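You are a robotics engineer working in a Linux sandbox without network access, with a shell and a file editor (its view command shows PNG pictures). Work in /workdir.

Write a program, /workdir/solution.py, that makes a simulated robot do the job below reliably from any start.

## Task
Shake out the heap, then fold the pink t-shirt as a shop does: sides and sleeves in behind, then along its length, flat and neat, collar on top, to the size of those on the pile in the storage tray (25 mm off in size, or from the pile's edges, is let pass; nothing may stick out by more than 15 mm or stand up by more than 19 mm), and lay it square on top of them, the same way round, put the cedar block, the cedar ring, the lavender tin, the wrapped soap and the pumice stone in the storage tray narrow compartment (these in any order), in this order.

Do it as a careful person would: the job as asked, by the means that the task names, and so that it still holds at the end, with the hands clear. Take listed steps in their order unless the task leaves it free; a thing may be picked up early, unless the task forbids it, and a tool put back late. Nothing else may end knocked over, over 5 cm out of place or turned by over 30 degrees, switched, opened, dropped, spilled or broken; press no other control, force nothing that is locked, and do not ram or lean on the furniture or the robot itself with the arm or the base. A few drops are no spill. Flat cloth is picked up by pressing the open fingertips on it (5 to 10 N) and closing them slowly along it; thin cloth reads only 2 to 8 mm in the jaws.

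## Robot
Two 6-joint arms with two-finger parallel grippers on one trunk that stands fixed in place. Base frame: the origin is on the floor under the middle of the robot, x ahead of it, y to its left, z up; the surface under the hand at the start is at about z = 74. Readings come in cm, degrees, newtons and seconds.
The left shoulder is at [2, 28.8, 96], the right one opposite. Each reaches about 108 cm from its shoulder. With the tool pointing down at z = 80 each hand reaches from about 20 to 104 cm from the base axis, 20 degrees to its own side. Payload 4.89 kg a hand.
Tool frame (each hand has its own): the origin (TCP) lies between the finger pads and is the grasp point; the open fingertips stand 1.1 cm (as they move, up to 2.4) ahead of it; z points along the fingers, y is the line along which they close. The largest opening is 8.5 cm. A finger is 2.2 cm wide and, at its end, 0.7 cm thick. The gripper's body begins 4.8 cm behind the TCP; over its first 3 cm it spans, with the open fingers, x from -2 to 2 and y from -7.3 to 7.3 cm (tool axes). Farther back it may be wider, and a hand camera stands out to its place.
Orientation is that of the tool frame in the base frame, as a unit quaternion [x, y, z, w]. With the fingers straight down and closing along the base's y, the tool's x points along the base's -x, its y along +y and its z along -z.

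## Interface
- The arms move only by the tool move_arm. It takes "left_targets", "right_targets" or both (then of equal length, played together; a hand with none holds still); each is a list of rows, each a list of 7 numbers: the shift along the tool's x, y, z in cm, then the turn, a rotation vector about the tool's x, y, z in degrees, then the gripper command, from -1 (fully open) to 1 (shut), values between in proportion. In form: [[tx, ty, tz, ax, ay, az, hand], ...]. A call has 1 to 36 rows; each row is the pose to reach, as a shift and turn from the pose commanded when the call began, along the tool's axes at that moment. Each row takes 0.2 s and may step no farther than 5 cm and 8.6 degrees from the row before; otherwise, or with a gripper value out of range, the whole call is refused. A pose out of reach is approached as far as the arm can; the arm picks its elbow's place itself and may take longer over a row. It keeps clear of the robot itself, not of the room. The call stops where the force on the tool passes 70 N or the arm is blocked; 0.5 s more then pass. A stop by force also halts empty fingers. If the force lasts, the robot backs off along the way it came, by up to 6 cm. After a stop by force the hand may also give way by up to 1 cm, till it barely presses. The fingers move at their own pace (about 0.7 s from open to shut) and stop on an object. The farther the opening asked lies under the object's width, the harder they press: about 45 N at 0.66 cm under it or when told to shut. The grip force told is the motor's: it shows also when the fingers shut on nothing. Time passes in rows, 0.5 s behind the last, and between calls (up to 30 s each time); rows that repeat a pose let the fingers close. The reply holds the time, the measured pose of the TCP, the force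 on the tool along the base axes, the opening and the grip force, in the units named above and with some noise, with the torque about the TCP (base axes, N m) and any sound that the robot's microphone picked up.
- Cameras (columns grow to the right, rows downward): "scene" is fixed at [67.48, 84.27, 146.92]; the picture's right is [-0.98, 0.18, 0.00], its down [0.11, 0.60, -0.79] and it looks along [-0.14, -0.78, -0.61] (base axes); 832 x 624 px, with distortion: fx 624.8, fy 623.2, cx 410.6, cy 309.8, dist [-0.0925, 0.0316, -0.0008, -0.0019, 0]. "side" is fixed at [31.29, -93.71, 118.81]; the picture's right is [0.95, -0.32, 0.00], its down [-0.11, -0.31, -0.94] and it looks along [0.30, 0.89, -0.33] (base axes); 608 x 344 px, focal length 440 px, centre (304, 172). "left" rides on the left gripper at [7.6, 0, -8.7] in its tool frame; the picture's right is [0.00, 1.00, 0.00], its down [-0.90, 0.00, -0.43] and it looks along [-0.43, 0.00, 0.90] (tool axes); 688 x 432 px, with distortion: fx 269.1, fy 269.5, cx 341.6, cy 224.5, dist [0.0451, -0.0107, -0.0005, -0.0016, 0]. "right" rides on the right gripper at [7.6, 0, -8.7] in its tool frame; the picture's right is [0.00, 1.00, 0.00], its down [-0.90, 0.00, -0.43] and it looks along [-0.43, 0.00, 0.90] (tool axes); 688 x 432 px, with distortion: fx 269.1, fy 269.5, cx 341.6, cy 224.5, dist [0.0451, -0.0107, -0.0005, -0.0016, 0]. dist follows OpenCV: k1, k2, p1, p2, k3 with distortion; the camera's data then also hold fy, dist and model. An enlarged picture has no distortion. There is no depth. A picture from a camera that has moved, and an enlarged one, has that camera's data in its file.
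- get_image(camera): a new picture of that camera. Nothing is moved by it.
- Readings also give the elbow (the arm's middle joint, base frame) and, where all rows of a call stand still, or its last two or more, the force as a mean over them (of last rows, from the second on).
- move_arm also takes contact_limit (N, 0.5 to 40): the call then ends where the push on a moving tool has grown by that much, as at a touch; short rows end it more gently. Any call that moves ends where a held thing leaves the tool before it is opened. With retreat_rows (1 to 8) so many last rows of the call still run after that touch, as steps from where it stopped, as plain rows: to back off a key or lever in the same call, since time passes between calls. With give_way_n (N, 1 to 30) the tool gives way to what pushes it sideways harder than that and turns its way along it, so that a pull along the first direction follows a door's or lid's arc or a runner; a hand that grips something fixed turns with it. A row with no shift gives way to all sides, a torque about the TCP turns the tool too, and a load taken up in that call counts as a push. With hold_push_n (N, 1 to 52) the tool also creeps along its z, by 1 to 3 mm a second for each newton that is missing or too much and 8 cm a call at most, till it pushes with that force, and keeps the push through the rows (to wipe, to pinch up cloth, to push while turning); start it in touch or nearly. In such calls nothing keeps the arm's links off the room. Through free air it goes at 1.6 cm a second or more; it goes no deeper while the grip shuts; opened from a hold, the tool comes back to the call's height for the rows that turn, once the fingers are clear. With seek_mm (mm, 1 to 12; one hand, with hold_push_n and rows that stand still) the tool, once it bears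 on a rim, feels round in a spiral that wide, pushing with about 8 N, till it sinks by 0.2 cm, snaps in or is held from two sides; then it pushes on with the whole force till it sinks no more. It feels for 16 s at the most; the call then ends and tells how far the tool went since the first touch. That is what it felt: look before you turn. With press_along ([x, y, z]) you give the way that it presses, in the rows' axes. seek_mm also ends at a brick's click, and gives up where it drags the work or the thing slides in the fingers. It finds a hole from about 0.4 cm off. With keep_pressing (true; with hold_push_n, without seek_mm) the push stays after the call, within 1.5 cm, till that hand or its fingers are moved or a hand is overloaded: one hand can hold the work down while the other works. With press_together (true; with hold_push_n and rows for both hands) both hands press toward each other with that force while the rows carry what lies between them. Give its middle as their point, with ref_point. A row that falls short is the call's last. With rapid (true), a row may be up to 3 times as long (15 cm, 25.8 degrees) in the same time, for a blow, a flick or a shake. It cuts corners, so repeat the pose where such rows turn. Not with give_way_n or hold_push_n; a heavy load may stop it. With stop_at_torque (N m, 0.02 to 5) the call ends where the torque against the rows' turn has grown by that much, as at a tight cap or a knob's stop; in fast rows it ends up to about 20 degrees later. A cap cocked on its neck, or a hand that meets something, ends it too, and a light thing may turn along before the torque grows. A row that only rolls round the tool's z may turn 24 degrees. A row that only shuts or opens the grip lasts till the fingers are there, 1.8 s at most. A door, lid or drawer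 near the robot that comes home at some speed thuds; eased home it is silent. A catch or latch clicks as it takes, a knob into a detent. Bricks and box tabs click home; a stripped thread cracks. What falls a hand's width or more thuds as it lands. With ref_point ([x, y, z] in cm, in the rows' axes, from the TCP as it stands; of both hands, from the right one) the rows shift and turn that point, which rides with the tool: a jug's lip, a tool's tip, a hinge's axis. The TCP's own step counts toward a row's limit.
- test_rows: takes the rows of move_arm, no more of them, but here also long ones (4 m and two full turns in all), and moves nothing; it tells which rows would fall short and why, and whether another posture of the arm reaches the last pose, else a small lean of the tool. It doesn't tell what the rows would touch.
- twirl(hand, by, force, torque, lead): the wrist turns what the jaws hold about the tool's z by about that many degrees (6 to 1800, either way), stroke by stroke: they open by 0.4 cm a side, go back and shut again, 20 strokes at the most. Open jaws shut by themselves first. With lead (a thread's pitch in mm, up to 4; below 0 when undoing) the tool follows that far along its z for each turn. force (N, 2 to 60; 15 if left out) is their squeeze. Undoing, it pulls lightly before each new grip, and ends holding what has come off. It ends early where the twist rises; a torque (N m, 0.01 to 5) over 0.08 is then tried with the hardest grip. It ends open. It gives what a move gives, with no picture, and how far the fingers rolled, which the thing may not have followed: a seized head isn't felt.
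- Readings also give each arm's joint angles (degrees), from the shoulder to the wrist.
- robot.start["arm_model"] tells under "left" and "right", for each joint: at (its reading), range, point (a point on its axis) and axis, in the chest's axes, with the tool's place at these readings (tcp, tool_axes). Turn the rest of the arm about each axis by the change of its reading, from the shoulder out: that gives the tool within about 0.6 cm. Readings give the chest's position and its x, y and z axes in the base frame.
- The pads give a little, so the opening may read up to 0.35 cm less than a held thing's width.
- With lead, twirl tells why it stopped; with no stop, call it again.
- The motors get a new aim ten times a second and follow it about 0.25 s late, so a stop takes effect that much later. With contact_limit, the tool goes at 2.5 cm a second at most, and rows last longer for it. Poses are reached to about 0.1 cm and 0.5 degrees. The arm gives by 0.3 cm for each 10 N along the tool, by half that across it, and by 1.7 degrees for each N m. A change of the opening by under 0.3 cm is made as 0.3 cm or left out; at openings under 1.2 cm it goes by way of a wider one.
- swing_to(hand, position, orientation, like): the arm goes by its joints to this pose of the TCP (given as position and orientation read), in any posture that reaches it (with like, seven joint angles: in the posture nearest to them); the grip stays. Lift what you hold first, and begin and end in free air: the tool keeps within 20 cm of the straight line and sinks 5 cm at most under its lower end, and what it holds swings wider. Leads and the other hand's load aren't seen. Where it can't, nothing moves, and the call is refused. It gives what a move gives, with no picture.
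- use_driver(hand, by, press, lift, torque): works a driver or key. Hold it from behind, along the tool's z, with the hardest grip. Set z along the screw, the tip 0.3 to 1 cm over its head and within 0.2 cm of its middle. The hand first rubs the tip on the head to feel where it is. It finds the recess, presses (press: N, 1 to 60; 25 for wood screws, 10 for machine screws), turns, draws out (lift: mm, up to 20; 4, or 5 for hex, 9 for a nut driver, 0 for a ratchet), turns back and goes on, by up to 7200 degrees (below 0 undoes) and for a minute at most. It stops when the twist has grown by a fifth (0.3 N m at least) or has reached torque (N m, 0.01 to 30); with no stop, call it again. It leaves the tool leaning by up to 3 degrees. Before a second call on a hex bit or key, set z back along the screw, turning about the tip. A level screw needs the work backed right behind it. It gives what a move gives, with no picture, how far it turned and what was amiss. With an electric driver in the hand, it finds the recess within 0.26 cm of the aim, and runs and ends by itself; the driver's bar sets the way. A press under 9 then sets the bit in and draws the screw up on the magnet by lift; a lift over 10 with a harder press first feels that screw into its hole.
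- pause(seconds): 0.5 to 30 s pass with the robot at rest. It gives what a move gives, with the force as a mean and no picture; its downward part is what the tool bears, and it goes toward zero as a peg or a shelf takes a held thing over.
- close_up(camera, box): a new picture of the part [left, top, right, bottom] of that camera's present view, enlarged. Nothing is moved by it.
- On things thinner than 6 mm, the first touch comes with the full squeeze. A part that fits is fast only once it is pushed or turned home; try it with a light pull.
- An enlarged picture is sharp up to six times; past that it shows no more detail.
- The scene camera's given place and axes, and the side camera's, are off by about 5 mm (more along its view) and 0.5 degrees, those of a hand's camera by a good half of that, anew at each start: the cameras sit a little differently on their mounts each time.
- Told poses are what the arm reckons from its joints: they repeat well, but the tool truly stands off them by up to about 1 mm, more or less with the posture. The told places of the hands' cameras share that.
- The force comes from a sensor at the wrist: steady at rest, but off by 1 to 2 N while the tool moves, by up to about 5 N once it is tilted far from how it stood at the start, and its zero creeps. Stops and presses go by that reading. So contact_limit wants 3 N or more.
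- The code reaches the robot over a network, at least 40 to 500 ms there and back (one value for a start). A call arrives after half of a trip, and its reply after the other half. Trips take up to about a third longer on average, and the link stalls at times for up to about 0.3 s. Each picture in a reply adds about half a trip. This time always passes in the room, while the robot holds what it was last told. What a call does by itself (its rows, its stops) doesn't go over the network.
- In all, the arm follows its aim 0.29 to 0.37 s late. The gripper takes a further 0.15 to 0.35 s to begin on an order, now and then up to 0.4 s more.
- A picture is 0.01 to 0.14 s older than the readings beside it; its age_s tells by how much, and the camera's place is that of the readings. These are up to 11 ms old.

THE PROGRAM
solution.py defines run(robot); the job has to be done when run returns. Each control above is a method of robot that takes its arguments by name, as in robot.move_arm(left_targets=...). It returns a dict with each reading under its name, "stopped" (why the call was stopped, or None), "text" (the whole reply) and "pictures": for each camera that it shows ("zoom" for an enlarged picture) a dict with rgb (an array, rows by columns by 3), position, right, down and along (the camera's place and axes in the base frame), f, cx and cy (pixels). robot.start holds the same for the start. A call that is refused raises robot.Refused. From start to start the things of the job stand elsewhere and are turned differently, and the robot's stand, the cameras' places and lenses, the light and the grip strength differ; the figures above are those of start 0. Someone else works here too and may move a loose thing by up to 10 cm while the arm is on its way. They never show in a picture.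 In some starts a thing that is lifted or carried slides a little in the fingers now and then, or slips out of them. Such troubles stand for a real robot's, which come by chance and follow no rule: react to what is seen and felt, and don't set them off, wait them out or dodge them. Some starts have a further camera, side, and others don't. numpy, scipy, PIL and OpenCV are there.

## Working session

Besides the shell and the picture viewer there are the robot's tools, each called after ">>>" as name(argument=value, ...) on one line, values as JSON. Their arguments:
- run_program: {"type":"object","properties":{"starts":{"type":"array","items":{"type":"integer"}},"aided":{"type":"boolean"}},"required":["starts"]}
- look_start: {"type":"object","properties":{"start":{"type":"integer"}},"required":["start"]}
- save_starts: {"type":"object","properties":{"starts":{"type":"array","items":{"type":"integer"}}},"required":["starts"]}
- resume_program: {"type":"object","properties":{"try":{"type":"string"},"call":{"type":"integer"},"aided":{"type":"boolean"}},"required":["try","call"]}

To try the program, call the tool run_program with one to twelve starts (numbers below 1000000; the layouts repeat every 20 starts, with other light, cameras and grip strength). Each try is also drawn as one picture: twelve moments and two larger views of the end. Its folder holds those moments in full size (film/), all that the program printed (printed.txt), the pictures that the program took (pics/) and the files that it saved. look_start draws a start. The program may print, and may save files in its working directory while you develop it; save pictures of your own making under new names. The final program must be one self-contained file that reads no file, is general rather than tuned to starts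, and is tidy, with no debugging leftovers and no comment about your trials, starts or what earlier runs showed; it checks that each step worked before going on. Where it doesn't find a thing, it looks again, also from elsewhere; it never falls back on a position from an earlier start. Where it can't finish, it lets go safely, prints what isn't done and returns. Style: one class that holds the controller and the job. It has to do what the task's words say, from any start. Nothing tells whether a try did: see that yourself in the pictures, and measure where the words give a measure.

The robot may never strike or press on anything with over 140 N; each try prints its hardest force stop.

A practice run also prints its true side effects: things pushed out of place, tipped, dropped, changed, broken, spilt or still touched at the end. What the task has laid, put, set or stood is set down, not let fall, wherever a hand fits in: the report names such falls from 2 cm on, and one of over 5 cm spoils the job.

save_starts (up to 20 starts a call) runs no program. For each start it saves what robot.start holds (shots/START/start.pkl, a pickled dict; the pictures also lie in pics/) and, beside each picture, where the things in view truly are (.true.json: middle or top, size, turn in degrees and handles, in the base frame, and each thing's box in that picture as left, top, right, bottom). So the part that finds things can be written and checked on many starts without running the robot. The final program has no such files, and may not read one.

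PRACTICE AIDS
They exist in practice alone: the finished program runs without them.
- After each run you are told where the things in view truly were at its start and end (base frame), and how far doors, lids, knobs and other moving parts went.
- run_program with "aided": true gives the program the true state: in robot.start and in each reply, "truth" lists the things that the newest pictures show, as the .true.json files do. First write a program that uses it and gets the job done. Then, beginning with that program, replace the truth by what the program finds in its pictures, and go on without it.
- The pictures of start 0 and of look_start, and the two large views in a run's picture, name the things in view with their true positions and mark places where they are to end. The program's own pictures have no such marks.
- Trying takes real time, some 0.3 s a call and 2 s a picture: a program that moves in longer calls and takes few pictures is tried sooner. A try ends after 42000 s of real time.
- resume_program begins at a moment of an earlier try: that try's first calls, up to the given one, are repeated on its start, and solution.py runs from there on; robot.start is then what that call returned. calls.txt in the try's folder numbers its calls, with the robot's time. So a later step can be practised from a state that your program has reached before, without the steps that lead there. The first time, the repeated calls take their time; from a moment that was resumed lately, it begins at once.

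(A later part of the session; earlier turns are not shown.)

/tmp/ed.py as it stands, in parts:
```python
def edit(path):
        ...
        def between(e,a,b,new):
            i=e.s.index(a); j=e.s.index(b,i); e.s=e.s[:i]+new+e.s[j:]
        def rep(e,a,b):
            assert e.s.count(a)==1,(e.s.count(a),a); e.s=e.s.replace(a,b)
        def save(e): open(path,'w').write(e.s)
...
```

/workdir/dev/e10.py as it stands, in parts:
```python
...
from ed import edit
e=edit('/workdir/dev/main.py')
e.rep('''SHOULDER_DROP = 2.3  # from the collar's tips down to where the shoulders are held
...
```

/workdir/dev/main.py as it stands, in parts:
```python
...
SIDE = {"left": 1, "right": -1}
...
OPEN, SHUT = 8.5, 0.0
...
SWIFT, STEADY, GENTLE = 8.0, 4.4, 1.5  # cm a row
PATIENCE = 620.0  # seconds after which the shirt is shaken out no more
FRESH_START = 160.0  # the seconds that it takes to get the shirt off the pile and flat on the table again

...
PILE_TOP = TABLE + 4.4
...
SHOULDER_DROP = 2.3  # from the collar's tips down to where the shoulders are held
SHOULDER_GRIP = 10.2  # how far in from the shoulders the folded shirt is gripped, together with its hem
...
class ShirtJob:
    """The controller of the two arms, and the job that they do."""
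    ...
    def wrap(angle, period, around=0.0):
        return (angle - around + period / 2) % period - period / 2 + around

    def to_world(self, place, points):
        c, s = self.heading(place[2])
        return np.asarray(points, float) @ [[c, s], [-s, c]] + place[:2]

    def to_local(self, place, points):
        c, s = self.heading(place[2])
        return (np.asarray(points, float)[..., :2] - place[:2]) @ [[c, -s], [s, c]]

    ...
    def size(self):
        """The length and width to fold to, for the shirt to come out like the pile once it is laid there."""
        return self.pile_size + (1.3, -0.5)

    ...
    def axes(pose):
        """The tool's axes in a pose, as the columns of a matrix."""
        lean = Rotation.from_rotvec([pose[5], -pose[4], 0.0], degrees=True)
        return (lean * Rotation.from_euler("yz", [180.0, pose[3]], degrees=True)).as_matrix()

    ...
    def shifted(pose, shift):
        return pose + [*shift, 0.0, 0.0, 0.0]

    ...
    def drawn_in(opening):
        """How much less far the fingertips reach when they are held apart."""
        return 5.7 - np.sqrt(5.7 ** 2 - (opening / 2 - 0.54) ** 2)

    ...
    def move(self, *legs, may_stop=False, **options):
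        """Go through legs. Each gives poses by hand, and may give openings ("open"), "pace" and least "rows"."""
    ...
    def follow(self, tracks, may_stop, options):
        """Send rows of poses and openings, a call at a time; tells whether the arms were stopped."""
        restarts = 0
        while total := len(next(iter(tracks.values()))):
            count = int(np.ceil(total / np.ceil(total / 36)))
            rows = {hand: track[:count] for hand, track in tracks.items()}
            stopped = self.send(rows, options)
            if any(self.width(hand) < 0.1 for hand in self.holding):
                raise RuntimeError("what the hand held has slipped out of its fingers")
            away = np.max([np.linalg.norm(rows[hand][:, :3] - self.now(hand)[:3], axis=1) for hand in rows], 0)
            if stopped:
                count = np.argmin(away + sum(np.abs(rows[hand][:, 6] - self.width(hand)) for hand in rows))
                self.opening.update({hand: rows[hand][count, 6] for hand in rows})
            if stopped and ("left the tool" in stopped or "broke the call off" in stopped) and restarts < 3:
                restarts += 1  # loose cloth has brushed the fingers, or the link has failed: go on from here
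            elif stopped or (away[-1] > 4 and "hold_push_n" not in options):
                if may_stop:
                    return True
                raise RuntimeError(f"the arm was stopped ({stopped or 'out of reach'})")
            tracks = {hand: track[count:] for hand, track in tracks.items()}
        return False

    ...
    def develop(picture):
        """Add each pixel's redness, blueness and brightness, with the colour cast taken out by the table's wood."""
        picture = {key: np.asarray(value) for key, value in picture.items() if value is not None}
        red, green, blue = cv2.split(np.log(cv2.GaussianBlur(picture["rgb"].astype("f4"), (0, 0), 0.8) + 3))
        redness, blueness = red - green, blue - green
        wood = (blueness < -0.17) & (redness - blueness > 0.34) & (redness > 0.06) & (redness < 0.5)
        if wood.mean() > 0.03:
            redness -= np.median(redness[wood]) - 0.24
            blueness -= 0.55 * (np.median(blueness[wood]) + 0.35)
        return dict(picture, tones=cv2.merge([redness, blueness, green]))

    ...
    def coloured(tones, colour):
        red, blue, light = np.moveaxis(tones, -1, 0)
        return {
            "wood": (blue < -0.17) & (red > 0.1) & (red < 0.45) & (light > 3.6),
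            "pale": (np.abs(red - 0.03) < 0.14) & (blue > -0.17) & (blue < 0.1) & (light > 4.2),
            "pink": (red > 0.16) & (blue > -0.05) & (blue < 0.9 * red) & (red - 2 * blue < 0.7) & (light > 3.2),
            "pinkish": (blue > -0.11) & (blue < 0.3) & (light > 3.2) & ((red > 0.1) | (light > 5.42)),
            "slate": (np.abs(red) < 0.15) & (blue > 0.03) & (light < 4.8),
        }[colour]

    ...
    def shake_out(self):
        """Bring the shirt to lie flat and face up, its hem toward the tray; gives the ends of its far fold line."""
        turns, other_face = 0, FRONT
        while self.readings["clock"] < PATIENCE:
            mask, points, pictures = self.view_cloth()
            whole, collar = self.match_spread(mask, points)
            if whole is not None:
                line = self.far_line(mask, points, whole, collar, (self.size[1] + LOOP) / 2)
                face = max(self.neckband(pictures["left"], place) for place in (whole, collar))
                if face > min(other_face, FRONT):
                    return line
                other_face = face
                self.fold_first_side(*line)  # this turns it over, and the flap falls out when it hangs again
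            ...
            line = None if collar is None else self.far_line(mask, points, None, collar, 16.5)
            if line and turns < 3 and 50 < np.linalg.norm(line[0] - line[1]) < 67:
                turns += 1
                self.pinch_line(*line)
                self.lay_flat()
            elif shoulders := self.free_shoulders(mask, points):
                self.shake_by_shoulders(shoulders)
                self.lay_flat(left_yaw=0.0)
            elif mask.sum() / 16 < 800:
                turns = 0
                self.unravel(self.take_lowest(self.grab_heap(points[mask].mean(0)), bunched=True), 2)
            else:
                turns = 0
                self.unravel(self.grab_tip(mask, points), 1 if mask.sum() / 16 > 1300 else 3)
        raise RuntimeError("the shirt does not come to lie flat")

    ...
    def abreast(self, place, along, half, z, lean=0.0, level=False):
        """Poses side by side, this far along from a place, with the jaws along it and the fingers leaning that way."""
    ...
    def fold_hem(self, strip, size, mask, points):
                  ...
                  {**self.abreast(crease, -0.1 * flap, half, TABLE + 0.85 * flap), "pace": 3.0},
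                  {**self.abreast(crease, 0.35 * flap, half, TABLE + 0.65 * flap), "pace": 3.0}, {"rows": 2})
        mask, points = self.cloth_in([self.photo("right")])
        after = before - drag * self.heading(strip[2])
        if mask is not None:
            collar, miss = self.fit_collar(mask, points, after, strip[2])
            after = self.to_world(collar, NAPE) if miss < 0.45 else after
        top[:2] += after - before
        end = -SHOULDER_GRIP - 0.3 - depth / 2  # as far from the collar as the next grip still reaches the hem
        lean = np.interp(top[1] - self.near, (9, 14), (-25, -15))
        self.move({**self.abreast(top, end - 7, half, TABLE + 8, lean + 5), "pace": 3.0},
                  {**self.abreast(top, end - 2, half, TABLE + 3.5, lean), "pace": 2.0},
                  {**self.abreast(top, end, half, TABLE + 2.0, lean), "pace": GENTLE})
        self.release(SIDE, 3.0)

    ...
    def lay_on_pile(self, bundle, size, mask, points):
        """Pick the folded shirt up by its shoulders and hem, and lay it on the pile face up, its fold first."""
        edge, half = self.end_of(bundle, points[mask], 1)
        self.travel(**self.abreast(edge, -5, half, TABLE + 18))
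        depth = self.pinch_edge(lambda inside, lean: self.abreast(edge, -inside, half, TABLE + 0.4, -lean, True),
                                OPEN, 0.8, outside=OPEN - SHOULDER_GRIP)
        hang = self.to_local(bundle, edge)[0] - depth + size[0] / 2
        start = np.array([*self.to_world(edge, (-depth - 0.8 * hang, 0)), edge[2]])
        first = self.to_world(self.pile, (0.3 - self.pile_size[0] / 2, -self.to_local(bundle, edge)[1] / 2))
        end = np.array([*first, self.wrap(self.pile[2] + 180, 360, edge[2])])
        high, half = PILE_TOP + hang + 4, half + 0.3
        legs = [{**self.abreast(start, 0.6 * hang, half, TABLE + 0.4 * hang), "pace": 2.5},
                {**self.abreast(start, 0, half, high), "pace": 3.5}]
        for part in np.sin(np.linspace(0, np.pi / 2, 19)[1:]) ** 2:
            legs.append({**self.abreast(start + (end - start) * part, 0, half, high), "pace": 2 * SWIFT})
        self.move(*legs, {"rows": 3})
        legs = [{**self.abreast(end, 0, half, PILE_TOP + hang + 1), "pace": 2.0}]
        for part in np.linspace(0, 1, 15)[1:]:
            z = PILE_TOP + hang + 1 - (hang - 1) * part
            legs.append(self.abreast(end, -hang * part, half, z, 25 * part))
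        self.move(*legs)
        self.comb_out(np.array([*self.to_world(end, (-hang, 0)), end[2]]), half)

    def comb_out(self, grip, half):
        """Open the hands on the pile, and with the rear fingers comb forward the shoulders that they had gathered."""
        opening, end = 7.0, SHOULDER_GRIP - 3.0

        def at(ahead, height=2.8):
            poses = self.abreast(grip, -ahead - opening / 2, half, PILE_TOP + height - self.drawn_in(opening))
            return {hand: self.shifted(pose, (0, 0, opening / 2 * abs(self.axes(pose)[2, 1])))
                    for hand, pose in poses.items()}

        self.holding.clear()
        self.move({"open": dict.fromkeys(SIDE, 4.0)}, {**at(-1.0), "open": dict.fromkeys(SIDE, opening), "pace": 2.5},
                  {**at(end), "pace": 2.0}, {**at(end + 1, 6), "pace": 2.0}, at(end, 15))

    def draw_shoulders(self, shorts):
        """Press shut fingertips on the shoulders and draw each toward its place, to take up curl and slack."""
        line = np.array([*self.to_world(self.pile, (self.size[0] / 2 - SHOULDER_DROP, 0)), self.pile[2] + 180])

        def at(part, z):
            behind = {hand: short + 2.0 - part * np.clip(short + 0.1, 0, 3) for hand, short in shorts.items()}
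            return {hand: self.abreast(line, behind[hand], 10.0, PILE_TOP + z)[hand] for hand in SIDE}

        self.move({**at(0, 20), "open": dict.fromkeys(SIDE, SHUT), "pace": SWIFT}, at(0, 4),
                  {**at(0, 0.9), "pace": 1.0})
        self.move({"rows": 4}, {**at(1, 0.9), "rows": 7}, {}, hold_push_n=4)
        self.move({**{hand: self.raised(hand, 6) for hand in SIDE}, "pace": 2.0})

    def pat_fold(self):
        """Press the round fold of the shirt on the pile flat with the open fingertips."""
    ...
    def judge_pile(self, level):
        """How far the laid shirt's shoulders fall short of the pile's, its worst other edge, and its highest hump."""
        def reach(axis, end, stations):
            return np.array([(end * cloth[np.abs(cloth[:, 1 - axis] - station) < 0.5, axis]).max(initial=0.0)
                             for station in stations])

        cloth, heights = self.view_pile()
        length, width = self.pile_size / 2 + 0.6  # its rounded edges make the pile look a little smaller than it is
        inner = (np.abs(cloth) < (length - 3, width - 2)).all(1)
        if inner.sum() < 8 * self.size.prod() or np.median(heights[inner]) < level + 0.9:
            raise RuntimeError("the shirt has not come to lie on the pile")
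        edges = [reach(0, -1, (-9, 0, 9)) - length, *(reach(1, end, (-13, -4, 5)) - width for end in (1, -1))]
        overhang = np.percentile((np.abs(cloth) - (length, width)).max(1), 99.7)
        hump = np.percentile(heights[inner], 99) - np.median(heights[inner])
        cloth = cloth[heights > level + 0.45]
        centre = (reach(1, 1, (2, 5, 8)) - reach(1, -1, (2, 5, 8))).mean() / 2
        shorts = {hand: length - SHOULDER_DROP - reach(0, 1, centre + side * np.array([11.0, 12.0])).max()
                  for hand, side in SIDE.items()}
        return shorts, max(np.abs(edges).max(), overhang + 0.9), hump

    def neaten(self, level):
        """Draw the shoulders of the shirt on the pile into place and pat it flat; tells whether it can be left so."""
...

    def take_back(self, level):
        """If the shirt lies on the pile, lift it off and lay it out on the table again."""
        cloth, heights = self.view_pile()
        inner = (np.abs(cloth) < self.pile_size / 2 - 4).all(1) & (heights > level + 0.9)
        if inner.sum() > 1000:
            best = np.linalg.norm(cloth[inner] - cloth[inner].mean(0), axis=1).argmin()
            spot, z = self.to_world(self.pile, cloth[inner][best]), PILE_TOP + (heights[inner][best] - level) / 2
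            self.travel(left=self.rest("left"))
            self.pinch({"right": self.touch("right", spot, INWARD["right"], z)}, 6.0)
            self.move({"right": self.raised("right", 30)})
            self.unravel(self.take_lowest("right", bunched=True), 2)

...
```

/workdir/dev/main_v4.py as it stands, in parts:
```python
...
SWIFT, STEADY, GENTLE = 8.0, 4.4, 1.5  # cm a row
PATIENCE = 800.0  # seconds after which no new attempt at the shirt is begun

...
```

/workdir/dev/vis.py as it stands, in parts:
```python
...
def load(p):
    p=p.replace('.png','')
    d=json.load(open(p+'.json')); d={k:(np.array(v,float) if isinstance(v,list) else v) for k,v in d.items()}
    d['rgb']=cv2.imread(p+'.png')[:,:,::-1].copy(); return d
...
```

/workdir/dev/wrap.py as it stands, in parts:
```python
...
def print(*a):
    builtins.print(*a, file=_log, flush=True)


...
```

```bash
cd /workdir; cat dev/wrap.py; echo ------; cat dev/x9.py; echo ------; cat dev/x10.py; echo -----; cat dev/t28.py; echo ----; cat dev/t29.py; echo; cat dev/ed.py
```

```text
# ======================================================================= development only
import time, json, traceback, builtins
_log = open("log.txt", "w")
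_T0 = time.time()


def print(*a):
    builtins.print(*a, file=_log, flush=True)


def fmt(v):
        if "rgb" in v:
            return "pic"
        return "{" + " ".join(f"{k}:{fmt(x)}" for k, x in v.items() if k not in ("rgb", "tones")) [:300] + "}"
    if isinstance(v, (list, tuple)):
        return "(" + " ".join(map(fmt, v)) + ")"
    if isinstance(v, np.ndarray):
        return "[" + " ".join(f"{x:.1f}" for x in v.ravel()) + "]" if v.size < 10 and v.dtype.kind in 'fi' else f"<{v.shape}>"
    if isinstance(v, (float, np.floating)):
        return f"{v:.3f}" if abs(v) < 1 else f"{v:.1f}"
    return str(v)


STARTS = np.array([[54.5, 13.38, 108.55], [61.09, 15.64, 110.04], [55.78, 5.69, 103.56], [57.25, 19.49, 106.69], [62.82, 15.59, 102.21], [54.45, 13.5, 106.48], [52.14, 20.66, 108.48], [55.82, 4.96, 106.48], [55.04, 10.57, 108.28], [55.0, 11.04, 104.44], [53.74, 16.17, 108.2], [55.04, 10.64, 108.45], [55.9, 4.27, 102.39], [55.35, 8.63, 102.94], [54.61, 12.3, 102.64], [56.49, 21.81, 109.39], [63.46, 25.85, 111.45], [55.75, 5.6, 106.07], [59.71, 21.68, 111.01], [56.08, 0.16, 107.53]])


class Dev(ShirtJob):
    def __init__(self, robot):
        super().__init__(robot)
        self.layout = int(np.linalg.norm(STARTS - robot.start["left_position"], axis=1).argmin())
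        self.mock = robot.start.get("mock")
        self.calls = 0
        self.T = None

    def send(self, tracks, options):
        out = super().send(tracks, options)
        self.calls += 1
        L = self.readings
        print(f"   {time.time()-_T0:.0f}s c{L['clock']:.1f} #{self.robot.n if self.mock else self.calls} n{len(next(iter(tracks.values())))} {fmt(options) if options else ''} {(out or '')[:70]}",
              *[f"| {h[0]} {fmt(self.now(h))} e{np.linalg.norm(self.now(h)[:3]-tracks[h][-1][:3]):.1f} F{fmt(np.array(L[h+'_wrist_force']))} w{L[h+'_gripper_width']} g{L[h+'_grip_force']:.0f}" for h in tracks],
              [l for l in L.get("text", "").split("\n") if "ound" in l] or "")
        self.note(L)
        return out

    def note(self, L):
        for t in L.get("truth") or []:
            if t["name"] == "pink t-shirt" and t != self.T:
                self.T = t
                print("        T", fmt([np.array(p) for p in t["own_corners"] + [t["neck"]]]), {k: v for k, v in t.items() if k not in ("own_corners", "neck", "name", "box", "corners")})

    def photo(self, hand):
        L = self.robot.get_image(camera=hand)
        self.calls += 1
        self.note(L)
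        self.things = {t["name"]: t for t in L.get("truth") or []}
        print(f"   photo #{self.calls} {hand}")
        return dict(self.develop(L["pictures"][hand]), shut=hand in self.holding)

    def zoom(self, hand, place, size, z):
        picture = self.photo(hand)
        u, v, _ = self.project(picture, self.to_world(place, self.corners(size)), z)
        box = [int(max(u.min(), 0)), int(max(v.min(), 0)), int(min(u.max(), 687)), int(min(v.max(), 431))]
        self.robot.close_up(camera=hand, box=box)
        self.calls += 1

    def snap(self, *cams):
        for c in cams:
            if not self.mock:
                try:
                    self.note(self.robot.get_image(camera=c))
                    self.calls += 1
                    if c in SIDE:
                        print(f"   photo #{self.calls} snap")
                except Exception:
                    pass

    def mock_flat(self, s=-1):
        c = self.robot.c
        c.x = np.c_[max(self.near + 5, 26) + 21 + s * -c.uv[:, 0], self.middle + s * (c.uv[:, 1] - 33), 74.3 + 0 * c.uv[:, 0]]
        c.v[:] = 0

    def check(self, name):
        pass


def traced(name):
    inner = getattr(Dev, name)
    static = isinstance(ShirtJob.__dict__.get(name), staticmethod)

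    def outer(self, *a, **k):
        if name != "fit_part":
            print(f"> {name}", fmt(a), fmt(k) if k else "")
        self.check(name)
        out = inner(*a, **k) if static else inner(self, *a, **k)
        if out is not None:
            print(f"< {name}", fmt(out), fmt(self.tub) if name == "read_tub" else "")
        if name.startswith("match_"):
            print("   area", a[0].sum() / 16)
        return out
    setattr(Dev, name, outer)


for _n in """survey find_tray find_pile find_tub read_tub move_tub view_cloth pinch release let_go grab_heap heap_top take_lowest stretch lay_diagonal lay_flat
 free_shoulders match_spread neckband far_line grab_tip shake_by_shoulders pinch_line pinch_tip fold_first_side fold_second_side uncurl_cuff fit_part end_of
 measure_folded fold_hem measure_fold lay_on_pile comb_out draw_shoulders pat_fold view_pile judge_pile neaten take_back locate_things carry_thing free_slot""".split():
    if hasattr(Dev, _n):
        traced(_n)


def run(robot):
    job = Job(robot)
    try:
        job.run()
    except Exception as e:
        print(traceback.format_exc())
        builtins.print("EXC", repr(e)[:150])
    builtins.print(f"clock {job.readings['clock']:.0f} real {time.time()-_T0:.0f}")

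------


class Enough(Exception):
    pass


class Job(Dev):
    filming = False
    flips = 0
    looks = 0
    lifted = None

    CAPS = dict(take_lowest=7000, lay_flat=8400, fold_first_side=9300, take_back=0)
    testing = False

    def check(self, name):
        if not self.mock and not self.testing and time.time() - _T0 > self.CAPS.get(name, 1e9):
            raise Enough(name)

    # ---- mock hooks
    def grab_heap(self, *a):
        hand = super().grab_heap(*a)
        if self.mock:
            self.robot.c.pin[hand] = tuple(v[:1] for v in self.robot.c.pin[hand])
        return hand

    def lay_diagonal(self):
        super().lay_diagonal()
        if self.mock:
            self.mock_flat(1)

    def lay_flat(self, *a, **k):
        super().lay_flat(*a, **k)
        if self.mock:
            self.mock_flat(1)

    def neckband(self, *a):
        self.flips += 1
        out = super().neckband(*a)
        return (0.05 if self.flips > 2 else 0.01) if self.mock else out

    def fold_first_side(self, *a):
        super().fold_first_side(*a)
        if self.mock and self.flips <= 2:
            self.mock_flat(1)

    def judge_pile(self, *a):
        if self.mock:
            self.view_pile()
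            self.looks += 1
            return (dict(left=3.0, right=4.5) if self.looks < 2 else dict(left=0.3, right=2.6) if self.looks < 3 else dict(left=1.0, right=1.0), 1.0, 1.5)
        return super().judge_pile(*a)

    def spot_thing(self, name, picture, centre, reach):
        if self.mock:
            t = self.robot.T[name]
            return 0.9 * (np.abs(np.array(t["centre"][:2]) - centre[:2]).max() < reach), np.array([*t["centre"][:2], t["yaw"] if t["size"][0] > t["size"][1] + .5 else t["yaw"] + 90 if t["size"][1] > t["size"][0] + .5 else 0.0]), BOARD_TOP
        out = super().spot_thing(name, picture, centre, reach)
        t = self.things.get(name)
        if out[0] > 0.35 or reach < 20:
            print("   spot", name, reach, fmt(out), "true", t and (t["centre"], t.get("yaw")))
        return out

    def carry_thing(self, name, *a):
        if self.mock:
            self.lifted = name
        out = super().carry_thing(name, *a)
        if self.mock:
            self.robot.T[name].update(centre=self.now("right")[:3].tolist(), yaw=self.tray[2] + (0 if self.robot.T[name]["size"][0] >= self.robot.T[name]["size"][1] else 90))
            self.lifted = None
        return out

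    def send(self, tracks, options):
        out = super().send(tracks, options)
        if self.mock and self.lifted and self.opening["right"] < THINGS[self.lifted][1]:
            self.readings = dict(self.readings, right_grip_force=19, right_gripper_width=self.opening["right"] + 0.45)
        return out

    # ---- filming and trials
    def move(self, *legs, **k):
        out = super().move(*legs, **k)
        if self.holding and self.filming:
            self.snap("scene")
        return out

    def lay_on_pile(self, *a):
        self.filming = True
        return super().lay_on_pile(*a)

    def measure_folded(self, guess, length):
        mask, points, _ = self.view_cloth()
        place, size = self.measure_fold(guess, points[mask])
        _, edges = self.long_edges(place, points[mask])
        print("   widths", np.round(edges[1] - edges[-1], 1)[::2])
        if (np.abs(edges[1] - edges[-1] - self.size[1]).max() > 5 or abs(size[0] - length) > 6) and not self.mock:
            raise RuntimeError("the shirt did not fold to the pile's size")
        return place, size, mask, points

    def view_pile(self):
        if self.mock:
            self.read_pile = lambda pictures: (np.zeros((5, 2)), np.full(5, 78.0))
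        out = super().view_pile()
        if not self.mock:
            self.zoom("right", self.pile, (46, 38), PILE_TOP + 2)
            self.snap("scene", "side")
        return out

    def comb_out(self, *a):
        super().comb_out(*a)
        self.filming = False
        self.snap("scene")

    def neaten(self, level):
        self.filming = False
        print("   level", level)
        good = super().neaten(level)
        print("   good", good)
        builtins.print("good", good, round(self.readings["clock"]))
        return good

    def carry_cap(self):
        if not self.mock and time.time() - _T0 > 15400:
            raise RuntimeError("capped")

    def locate_things(self, *a):
        self.carry_cap()
        return super().locate_things(*a)

    def do_shirt(self):
        print(self.near, self.far, self.left_edge, fmt(self.pile), fmt(self.pile_size), fmt(self.tray))
        try:
            super().do_shirt()
        except Enough as e:
            builtins.print("capped", e)
            self.filming = False
            self.shirt_laid = str(e) == "take_back"
            self.let_go()
        self.filming = False
------


class Job(Dev):
    def do_job(self):
        self.survey()
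        builtins.print("S", self.layout, fmt((self.near, self.far, self.left_edge, self.pile, self.pile_size)))
        if self.tub is not None:
            self.find_tub()
        builtins.print("tub", fmt(self.tub))
        mask, points, _ = self.view_cloth()
        centre = points[mask].mean(0)
        builtins.print("area", mask.sum() / 16, fmt(centre))
        self.travel(left=self.rest("left"))
        builtins.print("level", np.median(self.view_pile()[1]))
        places = self.locate_things({})
        builtins.print("things", len(places))

    def return_tub(self):
        pass

    def withdraw(self):
        pass
-----
"""survey masks"""
from cases import *
from main import *
def pic(J,p): return dict(J.develop({a:b for a,b in load(p).items() if not isinstance(b,str)}),shut=False)
ims=[]
for d in sys.argv[1:]:
    d='runs/'+d; J=main.ShirtJob.__new__(main.ShirtJob); J.holding=set(); J.tub=None
    P=[pic(J,p[1]) for p in photos(d) if p[0]=='survey']
    points=J.grid((5,125),(-100,85),.5)
    ok=J.read_survey(P,points); print(d,len(P),ok,J.near,J.far,J.left_edge)
    t=J.tones(P,points,TABLE); t2=J.tones(P,points,PILE_TOP)
    over=(points[...,0]>J.near)&(points[...,0]<J.far)&(points[...,1]<J.left_edge)
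    pink=J.coloured(t2,'pink')
    for patch in J.patches(pink&over)[:3]:
        place,size=J.box_around(points[patch]); print('  ',place.round(1),size.round(1),size.prod().round(),(patch.sum()*.25/size.prod()).round(2),np.median(t2[patch],0).round(2))
    m=np.dstack([pink,J.coloured(t,'wood'),J.coloured(t2,'pale')]).astype('u1')*255
    ims.append(np.vstack([cv2.resize(m[::-1,::-1],(688,446),interpolation=0),P[1]['rgb']]))
save('dev/o.png',tile(ims,min(3,len(ims))))
----
from cases import *
from main import *
def pic(J,p): return dict(J.develop({a:b for a,b in load(p).items() if not isinstance(b,str)}),shut=False)
d='runs/'+sys.argv[1]; J=main.ShirtJob.__new__(main.ShirtJob); J.holding=set(); J.tub=None
PP=photos(d); P=[pic(J,p[1]) for p in PP if p[0]=='survey']
points=J.grid((5,125),(-100,85),.5)
for n in (2,4,6):
    J.near=J.left_edge=None
    print(n,J.read_survey(P[:n],points),J.near,J.far,J.left_edge)
ims=[]
for p in [q for q in PP if 'left' in q[1]][:6]:
    q=pic(J,p[1]); rgb=q['rgb']; out=[]
    for xy in ((35,25),(30,35),(80,20),(80,-10),(35,-15)):
        u,v,s=J.project(q,np.array([xy],float),74.)
        if s[0]: out.append(f"{xy}:{rgb[int(v[0]),int(u[0])]}{q['tones'][int(v[0]),int(u[0])].round(2)}")
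    print(p[0],*out[:3])
    ims.append(label(cv2.resize(rgb,(460,289)),p[0]))
save('dev/o.png',tile(ims,3))

def edit(path):
    class E:
        def __init__(e): e.s=open(path).read()
        def between(e,a,b,new):
            i=e.s.index(a); j=e.s.index(b,i); e.s=e.s[:i]+new+e.s[j:]
        def rep(e,a,b):
            assert e.s.count(a)==1,(e.s.count(a),a); e.s=e.s.replace(a,b)
        def save(e): open(path,'w').write(e.s)
    return E()
```

```bash
cd /workdir; export PYTHONPATH=$PYTHONPATH:dev; ls shots | tr '\n' ' '; echo; ls shots/1000 shots/1000/pics; python3 dev/t29.py 021_start147 | head -20; cat > dev/t30.py <<'EOF'
import sys,pickle,numpy as np,cv2,glob
import main
J=main.ShirtJob.__new__(main.ShirtJob)
rows=[]
for d in sorted(glob.glob('shots/*/start.pkl')):
    s=pickle.load(open(d,'rb'))
    out=[]
    for h in ('left','right'):
        p=s['pictures'][h]; rgb=np.asarray(p['rgb'])
        r,g,b=cv2.split(np.log(cv2.GaussianBlur(rgb.astype('f4'),(0,0),.8)+3))
        wood=((b-g)<-0.12)&((r-b)>0.2)&((r-g)<0.5)&(g>3.8)
        out.append((wood.mean(),*np.median(rgb[wood],0),np.mean(rgb[wood][:,0]>250)))
    rows.append((d.split('/')[1],out))
for n,o in rows: print(n,' | '.join(f"{a[0]:.2f} {a[1]:.0f},{a[2]:.0f},{a[3]:.0f} clip {a[4]:.2f}" for a in o))
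EOF
python3 dev/t30.py | head -70
```

```text
0 1 10 1000 1001 1002 1003 1004 1005 1006 1007 1008 1009 1010 1011 1012 1013 1014 1015 1016 1017 1018 1019 11 12 13 14 15 16 17 18 19 2 3 4 5 6 7 8 9 
shots/1000:
pics
start.pkl

shots/1000/pics:
000_left.json
000_left.png
000_left.true.json
000_right.json
000_right.png
000_right.true.json
000_scene.json
000_scene.png
000_scene.true.json
000_side.json
000_side.png
000_side.true.json
2 True 23.5 102.5 44.0
4 False 57.0 66.0 2.5
6 True 23.5 102.73750000000018 44.0
survey (35, 25):[255 230 187][ 0.12 -0.25  5.45] (30, 35):[249 209 164][ 0.19 -0.28  5.35] (80, 20):[202 151 103][ 0.3  -0.4   5.06]
survey (35, 25):[254 249 206][ 0.03 -0.24  5.53] (30, 35):[254 229 182][ 0.11 -0.27  5.45] (80, 20):[222 167 118][ 0.28 -0.37  5.15]
survey (30, 35):[255 222 175][ 0.15 -0.28  5.42] (80, 20):[225 171 121][ 0.28 -0.37  5.18] (80, -10):[253 229 176][ 0.12 -0.31  5.45]
find_tub (80, 20):[201 157 114][ 0.24 -0.32  5.08]
view_cloth (35, 25):[253 240 194][ 0.07 -0.25  5.49] (30, 35):[254 223 177][ 0.14 -0.27  5.42] (80, 20):[233 180 127][ 0.27 -0.38  5.22]
0 0.36 181,143,100 clip 0.00 | 0.37 193,141,97 clip 0.05
1 0.36 184,143,101 clip 0.00 | 0.35 183,150,114 clip 0.00
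10 0.51 126,87,54 clip 0.00 | 0.38 118,82,53 clip 0.00
1000 0.45 119,85,55 clip 0.00 | 0.43 131,95,61 clip 0.00
1001 0.49 191,134,88 clip 0.01 | 0.42 167,118,79 clip 0.00
1002 0.52 198,155,107 clip 0.00 | 0.46 197,153,105 clip 0.00
1003 0.34 135,93,63 clip 0.00 | 0.37 155,107,73 clip 0.00
1004 0.52 215,157,106 clip 0.00 | 0.33 231,183,133 clip 0.08
1005 0.45 176,132,85 clip 0.00 | 0.49 169,123,80 clip 0.00
1006 0.44 135,95,65 clip 0.00 | 0.34 135,97,71 clip 0.00
1007 0.35 190,159,128 clip 0.00 | 0.34 164,130,102 clip 0.00
1008 0.41 188,148,106 clip 0.00 | 0.32 228,187,144 clip 0.16
1009 0.54 151,104,65 clip 0.00 | 0.38 124,88,57 clip 0.00
1010 0.44 150,104,67 clip 0.00 | 0.35 145,103,70 clip 0.00
1011 0.39 114,82,53 clip 0.00 | 0.37 120,84,55 clip 0.00
1012 0.41 207,166,119 clip 0.00 | 0.35 204,154,109 clip 0.02
1013 0.42 210,170,126 clip 0.00 | 0.35 197,158,124 clip 0.00
1014 0.43 195,151,106 clip 0.00 | 0.33 218,172,131 clip 0.00
1015 0.42 164,114,79 clip 0.00 | 0.37 141,101,72 clip 0.00
1016 0.46 161,120,79 clip 0.00 | 0.46 148,104,67 clip 0.00
1017 0.42 174,126,88 clip 0.00 | 0.34 203,158,117 clip 0.01
1018 0.38 135,98,70 clip 0.00 | 0.21 118,88,64 clip 0.00
1019 0.35 154,120,84 clip 0.00 | 0.34 180,143,102 clip 0.00
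11 0.38 146,109,80 clip 0.00 | 0.32 149,109,81 clip 0.00
12 0.44 151,111,74 clip 0.00 | 0.35 177,129,90 clip 0.00
13 0.46 157,116,84 clip 0.00 | 0.33 151,124,96 clip 0.00
14 0.39 167,133,93 clip 0.00 | 0.33 202,167,127 clip 0.00
15 0.42 159,112,77 clip 0.00 | 0.33 212,159,115 clip 0.01
16 0.42 174,131,87 clip 0.00 | 0.34 180,154,110 clip 0.00
17 0.42 227,170,122 clip 0.14 | 0.30 156,115,86 clip 0.00
18 0.36 122,80,52 clip 0.00 | 0.40 143,91,59 clip 0.00
19 0.36 184,141,100 clip 0.00 | 0.36 155,119,84 clip 0.00
2 0.52 195,149,101 clip 0.00 | 0.31 178,143,104 clip 0.00
3 0.37 151,113,83 clip 0.00 | 0.37 158,119,88 clip 0.00
4 0.46 213,169,120 clip 0.00 | 0.34 236,191,146 clip 0.09
5 0.38 118,90,61 clip 0.00 | 0.30 105,84,61 clip 0.00
6 0.46 190,148,102 clip 0.00 | 0.35 163,124,89 clip 0.00
7 0.43 170,132,87 clip 0.00 | 0.40 185,142,96 clip 0.00
8 0.44 241,185,131 clip 0.18 | 0.30 220,177,136 clip 0.08
9 0.53 154,100,65 clip 0.00 | 0.34 169,121,87 clip 0.00
```

View /workdir/dev/o.png

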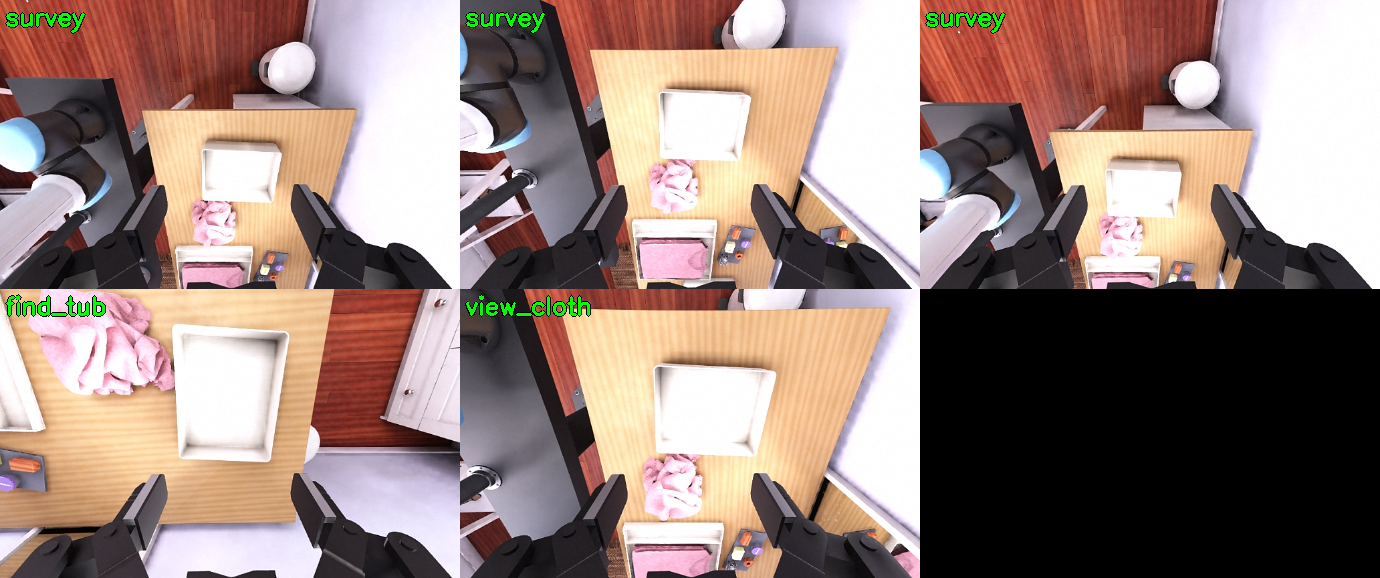

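```bash
cd /workdir; export PYTHONPATH=$PYTHONPATH:dev; cat > dev/e13.py <<'EOF'
from ed import edit
e=edit('dev/main.py')
# exposure
e.rep('''        wood = (blueness < -0.17) & (redness - blueness > 0.34) & (redness > 0.06) & (redness < 0.5)
''','''        wood = (blueness < -0.17) & (redness - blueness > 0.34) & (redness > 0.06) & (redness < 0.5) & (red < GLARE)
''')
e.rep('''            "wood": (blue < -0.17) & (red > 0.1) & (red < 0.45) & (light > 3.6),
''','''            "wood": np.where(light + red < GLARE - 0.05, (blue < -0.17) & (red > 0.1) & (light > 3.6), blue < -0.13)
            & (red < 0.45),
''')
e.rep('''FRESH_START = 160.0''','''GLARE = 5.52  # the logarithm of the brightness above which a colour channel is cut off
FRESH_START = 160.0''')
e.rep('''        return True

    def top_shirt''','''        return self.far - self.near > 60 and self.left_edge - self.pile[1] > 80

    def top_shirt''')
# sizes
e.rep("self.pile_size + (1.3, -0.5)","self.pile_size + (1.3, -1.2)")
e.rep("end = -SHOULDER_GRIP - 0.3 - depth / 2","end = -SHOULDER_GRIP - 0.9 - depth / 2")
e.rep("(0.3 - self.pile_size[0] / 2, -self.to_local(bundle, edge)[1] / 2))","(0.3 - self.pile_size[0] / 2, 0.4 - self.to_local(bundle, edge)[1] / 2))")
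# patience
e.rep("PATIENCE = 620.0","PATIENCE = 800.0")
e.rep('''        while self.readings["clock"] < PATIENCE:
''','''        while self.readings["clock"] < PATIENCE + FRESH_START:
''')
e.rep('''            elif mask.sum() / 16 < 800:
''','''            elif self.readings["clock"] > PATIENCE:
                break
            elif mask.sum() / 16 < 800:
''')
# comb
e.between('''    def comb_out(''','''    def draw_shoulders(''','''    def comb_out(self, grip, half):
        """Open the hands on the pile, and with the rear fingers comb forward the shoulders that they had gathered."""
        opening, end = 7.0, SHOULDER_GRIP + SHOULDER_DROP

        def at(ahead, aside, height):
            poses = self.abreast(grip, -ahead - opening / 2, aside, PILE_TOP + height - self.drawn_in(opening))
            return {hand: self.shifted(pose, (0, 0, opening / 2 * abs(self.axes(pose)[2, 1])))
                    for hand, pose in poses.items()}

        self.holding.clear()
        self.move({"open": dict.fromkeys(SIDE, 4.0)},
                  {**at(-1.0, half, 2.8), "open": dict.fromkeys(SIDE, opening), "pace": 2.5},
                  {**at(end - 6, half - 1.2, 2.6), "pace": 2.0}, {**at(end, 9.2, 1.9), "pace": 2.0},
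                  {**at(end + 1, 9.2, 6), "pace": 2.0}, at(end - 4, half, 15))

    def skim_collar(self):
        """Pass the open fingertips just over the collar, to turn its edge down again where it has rolled back."""
        def at(ahead, height):
            spot, z = self.to_world(self.pile, (self.size[0] / 2 + ahead, 0)), PILE_TOP + height - self.drawn_in(OPEN)
            return {"right": self.pose("right", spot, z, self.pile[2], level=True)}

        self.move({**at(-8, 14), "open": {"right": OPEN}, "pace": SWIFT}, at(-8, 5), {**at(-8, 2.1), "pace": 1.0},
                  {**at(1, 1.4), "pace": 1.0}, at(1, 14))

''')
e.rep('''        """How far the laid shirt's shoulders fall short of the pile's, its worst other edge, and its highest hump."""
''','''        """How far the laid shirt's shoulders fall short, its worst other edge, its highest hump and its collar's."""
''')
e.rep('''        cloth = cloth[heights > level + 0.45]
''','''        collar = heights[(cloth[:, 0] > length - 7) & (np.abs(cloth[:, 1]) < 7)]
        curl = np.percentile(np.append(collar, level), 75) - level
        cloth = cloth[heights > level + 0.45]
''')
e.rep("overhang + 0.9), hump\n","overhang + 0.9), hump, curl\n")
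e.between('''    def neaten(''','''    def take_back(''','''    def neaten(self, level):
        """Put right the collar, the shoulders and the fold of the shirt on the pile; tells whether it can stay so."""
        shorts, askew, hump, curl = self.judge_pile(level)
        for enough in (0.9, 1.8, 2.6):
            rolled, short = curl > 2.3 and enough < 2, enough < max(shorts.values()) < 9
            if askew > 3.5 or not (rolled or short):
                break
            if rolled:
                self.skim_collar()
            if short:
                self.draw_shoulders(shorts)
            shorts, askew, hump, curl = self.judge_pile(level)
        if hump > 1.2 and askew < 3.5:
            self.pat_fold()
            shorts, askew, hump, curl = self.judge_pile(level)
        return max(*shorts.values(), askew) < 3.2 and hump < 2.4

''')
e.save()
e=edit('dev/x9.py')
e.rep("dict(left=1.0, right=1.0), 1.0, 1.5)","dict(left=1.0, right=1.0), 1.0, 1.5, 2.5 if self.looks < 2 else 1.5)")
e.save()
e=edit('dev/wrap.py')
e.rep("comb_out draw_shoulders","comb_out skim_collar draw_shoulders")
e.save()
EOF
python3 dev/e13.py; awk 'length>120{print FILENAME": "FNR}' dev/main.py; python3 dev/t29.py 021_start147 | head -3; cat dev/t27.py; for s in 145 150 152 154; do echo == $s; grep -E "^< (judge_pile|measure_folded)|level|^> (draw_sh|pat_fold)" runs/020_start$s/log.txt | cut -c1-170 | head -14; done
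```

```text
2 True 23.5 102.5 44.0
4 True 23.0 102.5 44.0
6 True 23.0 102.5 44.0
"""height profiles along the laid shirt at the shoulders"""
from cases import *
from main import *
def pic(J,p): return dict(J.develop({a:b for a,b in load(p).items() if not isinstance(b,str)}),shut=False)
np.set_printoptions(linewidth=220)
for d in sys.argv[1:]:
    d='runs/'+d; J=job(d); P=[p for p in photos(d) if p[0]=='view_pile']
    L=open(d+'/log.txt').read().split('> lay_on_pile')[0]
    m=re.findall(r'< measure_fold \(\[(.*?)\] \[(.*?)\]',L)[-1]; J.pile,J.pile_size=(np.array(g.split(),float) for g in m)
    P=[P[i:i+2] for i in range(0,len(P)-1,3)][:1+len(re.findall("< judge_pile",open(d+"/log.txt").read()))]
    print(d,'x=',np.arange(4,19))
    for k,(a,b) in enumerate(P):
        if k not in (0,1,len(P)-1): continue
        cloth,h=J.read_pile([pic(J,a[1]),pic(J,b[1])])
        if k==0: level=np.median(h)
        for y in (11,-11):
            print('  ',k,f'{y:3d}',' '.join(f"{np.median(h[s])-level:4.1f}" if (s:=(np.abs(cloth-(x,y))<(.5,1)).all(1)).sum()>4 else '   .' for x in np.arange(4,19)))
== 145
   level 78.25
< judge_pile ({left:-0.391 right:-1.1} 2.6 2.2) 
> pat_fold () 
< judge_pile ({left:-0.641 right:-1.1} 2.4 1.8) 
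== 150
   level 77.25
< judge_pile ({left:0.097 right:0.097} 1.1 1.5) 
> pat_fold () 
< judge_pile ({left:0.597 right:0.097} 1.1 1.0) 
== 152
   level 77.75
< judge_pile ({left:0.506 right:-1.2} 2.6 1.8) 
> pat_fold () 
< judge_pile ({left:0.756 right:-1.2} 2.2 1.5) 
== 154
   level 77.75
< judge_pile ({left:3.7 right:1.2} 1.5 2.0) 
> draw_shoulders ({left:3.7 right:1.2}) 
< judge_pile ({left:0.909 right:0.409} 1.5 2.8) 
> pat_fold () 
< judge_pile ({left:0.909 right:0.409} 1.7 1.8) 
```

>>> save_starts(starts=[1020,1021,1022,1023,1024,1025,1026,1027,1028,1029,1030,1031,1032,1033,1034,1035,1036,1037,1038,1039])

```text
shots/1020: start.pkl, pics/000_scene.true.json, pics/000_right.true.json, pics/000_left.true.json, pics/000_side.true.json
shots/1021: start.pkl, pics/000_scene.true.json, pics/000_right.true.json, pics/000_left.true.json, pics/000_side.true.json
shots/1022: start.pkl, pics/000_scene.true.json, pics/000_right.true.json, pics/000_left.true.json, pics/000_side.true.json
shots/1023: start.pkl, pics/000_scene.true.json, pics/000_right.true.json, pics/000_left.true.json, pics/000_side.true.json
shots/1024: start.pkl, pics/000_scene.true.json, pics/000_right.true.json, pics/000_left.true.json, pics/000_side.true.json
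shots/1025: start.pkl, pics/000_scene.true.json, pics/000_right.true.json, pics/000_left.true.json, pics/000_side.true.json
shots/1026: start.pkl, pics/000_scene.true.json, pics/000_right.true.json, pics/000_left.true.json, pics/000_side.true.json
shots/1027: start.pkl, pics/000_scene.true.json, pics/000_right.true.json, pics/000_left.true.json, pics/000_side.true.json
shots/1028: start.pkl, pics/000_scene.true.json, pics/000_right.true.json, pics/000_left.true.json, pics/000_side.true.json
shots/1029: start.pkl, pics/000_scene.true.json, pics/000_right.true.json, pics/000_left.true.json, pics/000_side.true.json
shots/1030: start.pkl, pics/000_scene.true.json, pics/000_right.true.json, pics/000_left.true.json, pics/000_side.true.json
shots/1031: start.pkl, pics/000_scene.true.json, pics/000_right.true.json, pics/000_left.true.json, pics/000_side.true.json
shots/1032: start.pkl, pics/000_scene.true.json, pics/000_right.true.json, pics/000_left.true.json, pics/000_side.true.json
shots/1033: start.pkl, pics/000_scene.true.json, pics/000_right.true.json, pics/000_left.true.json, pics/000_side.true.json
shots/1034: start.pkl, pics/000_scene.true.json, pics/000_right.true.json, pics/000_left.true.json, pics/000_side.true.json
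shots/1035: start.pkl, pics/000_scene.true.json, pics/000_right.true.json, pics/000_left.true.json, pics/000_side.true.json
shots/1036: start.pkl, pics/000_scene.true.json, pics/000_right.true.json, pics/000_left.true.json, pics/000_side.true.json
shots/1037: start.pkl, pics/000_scene.true.json, pics/000_right.true.json, pics/000_left.true.json, pics/000_side.true.json
shots/1038: start.pkl, pics/000_scene.true.json, pics/000_right.true.json, pics/000_left.true.json, pics/000_side.true.json
shots/1039: start.pkl, pics/000_scene.true.json, pics/000_right.true.json, pics/000_left.true.json, pics/000_side.true.json
```

```bash
cd /workdir; export PYTHONPATH=$PYTHONPATH:dev; python3 dev/t30.py | grep -E '^10[23]'; cat dev/main.py dev/wrap.py dev/x9.py > solution.py; (python3 dev/mock.py 7 > /tmp/m7.txt 2>&1 &  python3 dev/mock.py 12 > /tmp/m12.txt 2>&1; wait); tail -n 15 /tmp/m7.txt /tmp/m12.txt | cut -c1-200; cat dev/main.py dev/wrap.py dev/x10.py > solution.py
```

```text
1020 0.32 195,164,123 clip 0.00 | 0.33 210,171,129 clip 0.00
1021 0.33 120,89,72 clip 0.00 | 0.37 122,92,71 clip 0.00
1022 0.53 212,157,103 clip 0.00 | 0.40 207,151,102 clip 0.00
1023 0.39 170,126,88 clip 0.00 | 0.53 145,115,74 clip 0.00
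1024 0.45 207,179,137 clip 0.00 | 0.35 176,137,101 clip 0.00
1025 0.60 190,136,83 clip 0.03 | 0.46 123,90,62 clip 0.00
1026 0.58 139,101,63 clip 0.00 | 0.38 168,123,84 clip 0.00
1027 0.35 145,110,79 clip 0.00 | 0.33 179,141,104 clip 0.00
1028 0.48 149,110,74 clip 0.00 | 0.38 173,128,87 clip 0.00
1029 0.53 134,94,60 clip 0.00 | 0.42 140,99,64 clip 0.00
1030 0.44 132,96,66 clip 0.00 | 0.32 105,77,53 clip 0.00
1031 0.58 116,78,50 clip 0.00 | 0.45 116,83,54 clip 0.00
1032 0.48 220,163,110 clip 0.00 | 0.36 235,186,132 clip 0.21
1033 0.48 178,128,85 clip 0.02 | 0.36 161,123,86 clip 0.00
1034 0.42 149,111,75 clip 0.00 | 0.34 151,114,81 clip 0.00
1035 0.46 199,152,100 clip 0.00 | 0.38 208,165,116 clip 0.00
1036 0.40 161,115,79 clip 0.00 | 0.34 179,130,91 clip 0.00
1037 0.42 161,118,83 clip 0.00 | 0.34 144,105,76 clip 0.00
1038 0.36 150,108,73 clip 0.00 | 0.32 139,101,72 clip 0.00
1039 0.35 206,161,117 clip 0.00 | 0.34 192,154,117 clip 0.00
==> /tmp/m7.txt <==
   !! call 86 row 0: left reach+0.4 at [ 61. -46.  77.]
   !! call 92 row 0: left reach+0.7 at [ 63. -46.  77.]
good True 303
clock 435 real 56
time 434.79999999999944

==> /tmp/m12.txt <==
   !! call 86 row 7: left reach+0.0 at [ 68. -39.  77.]
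   !! call 92 row 0: left reach+0.1 at [ 69. -39.  77.]
good True 303
clock 434 real 60
time 433.59999999999934
```

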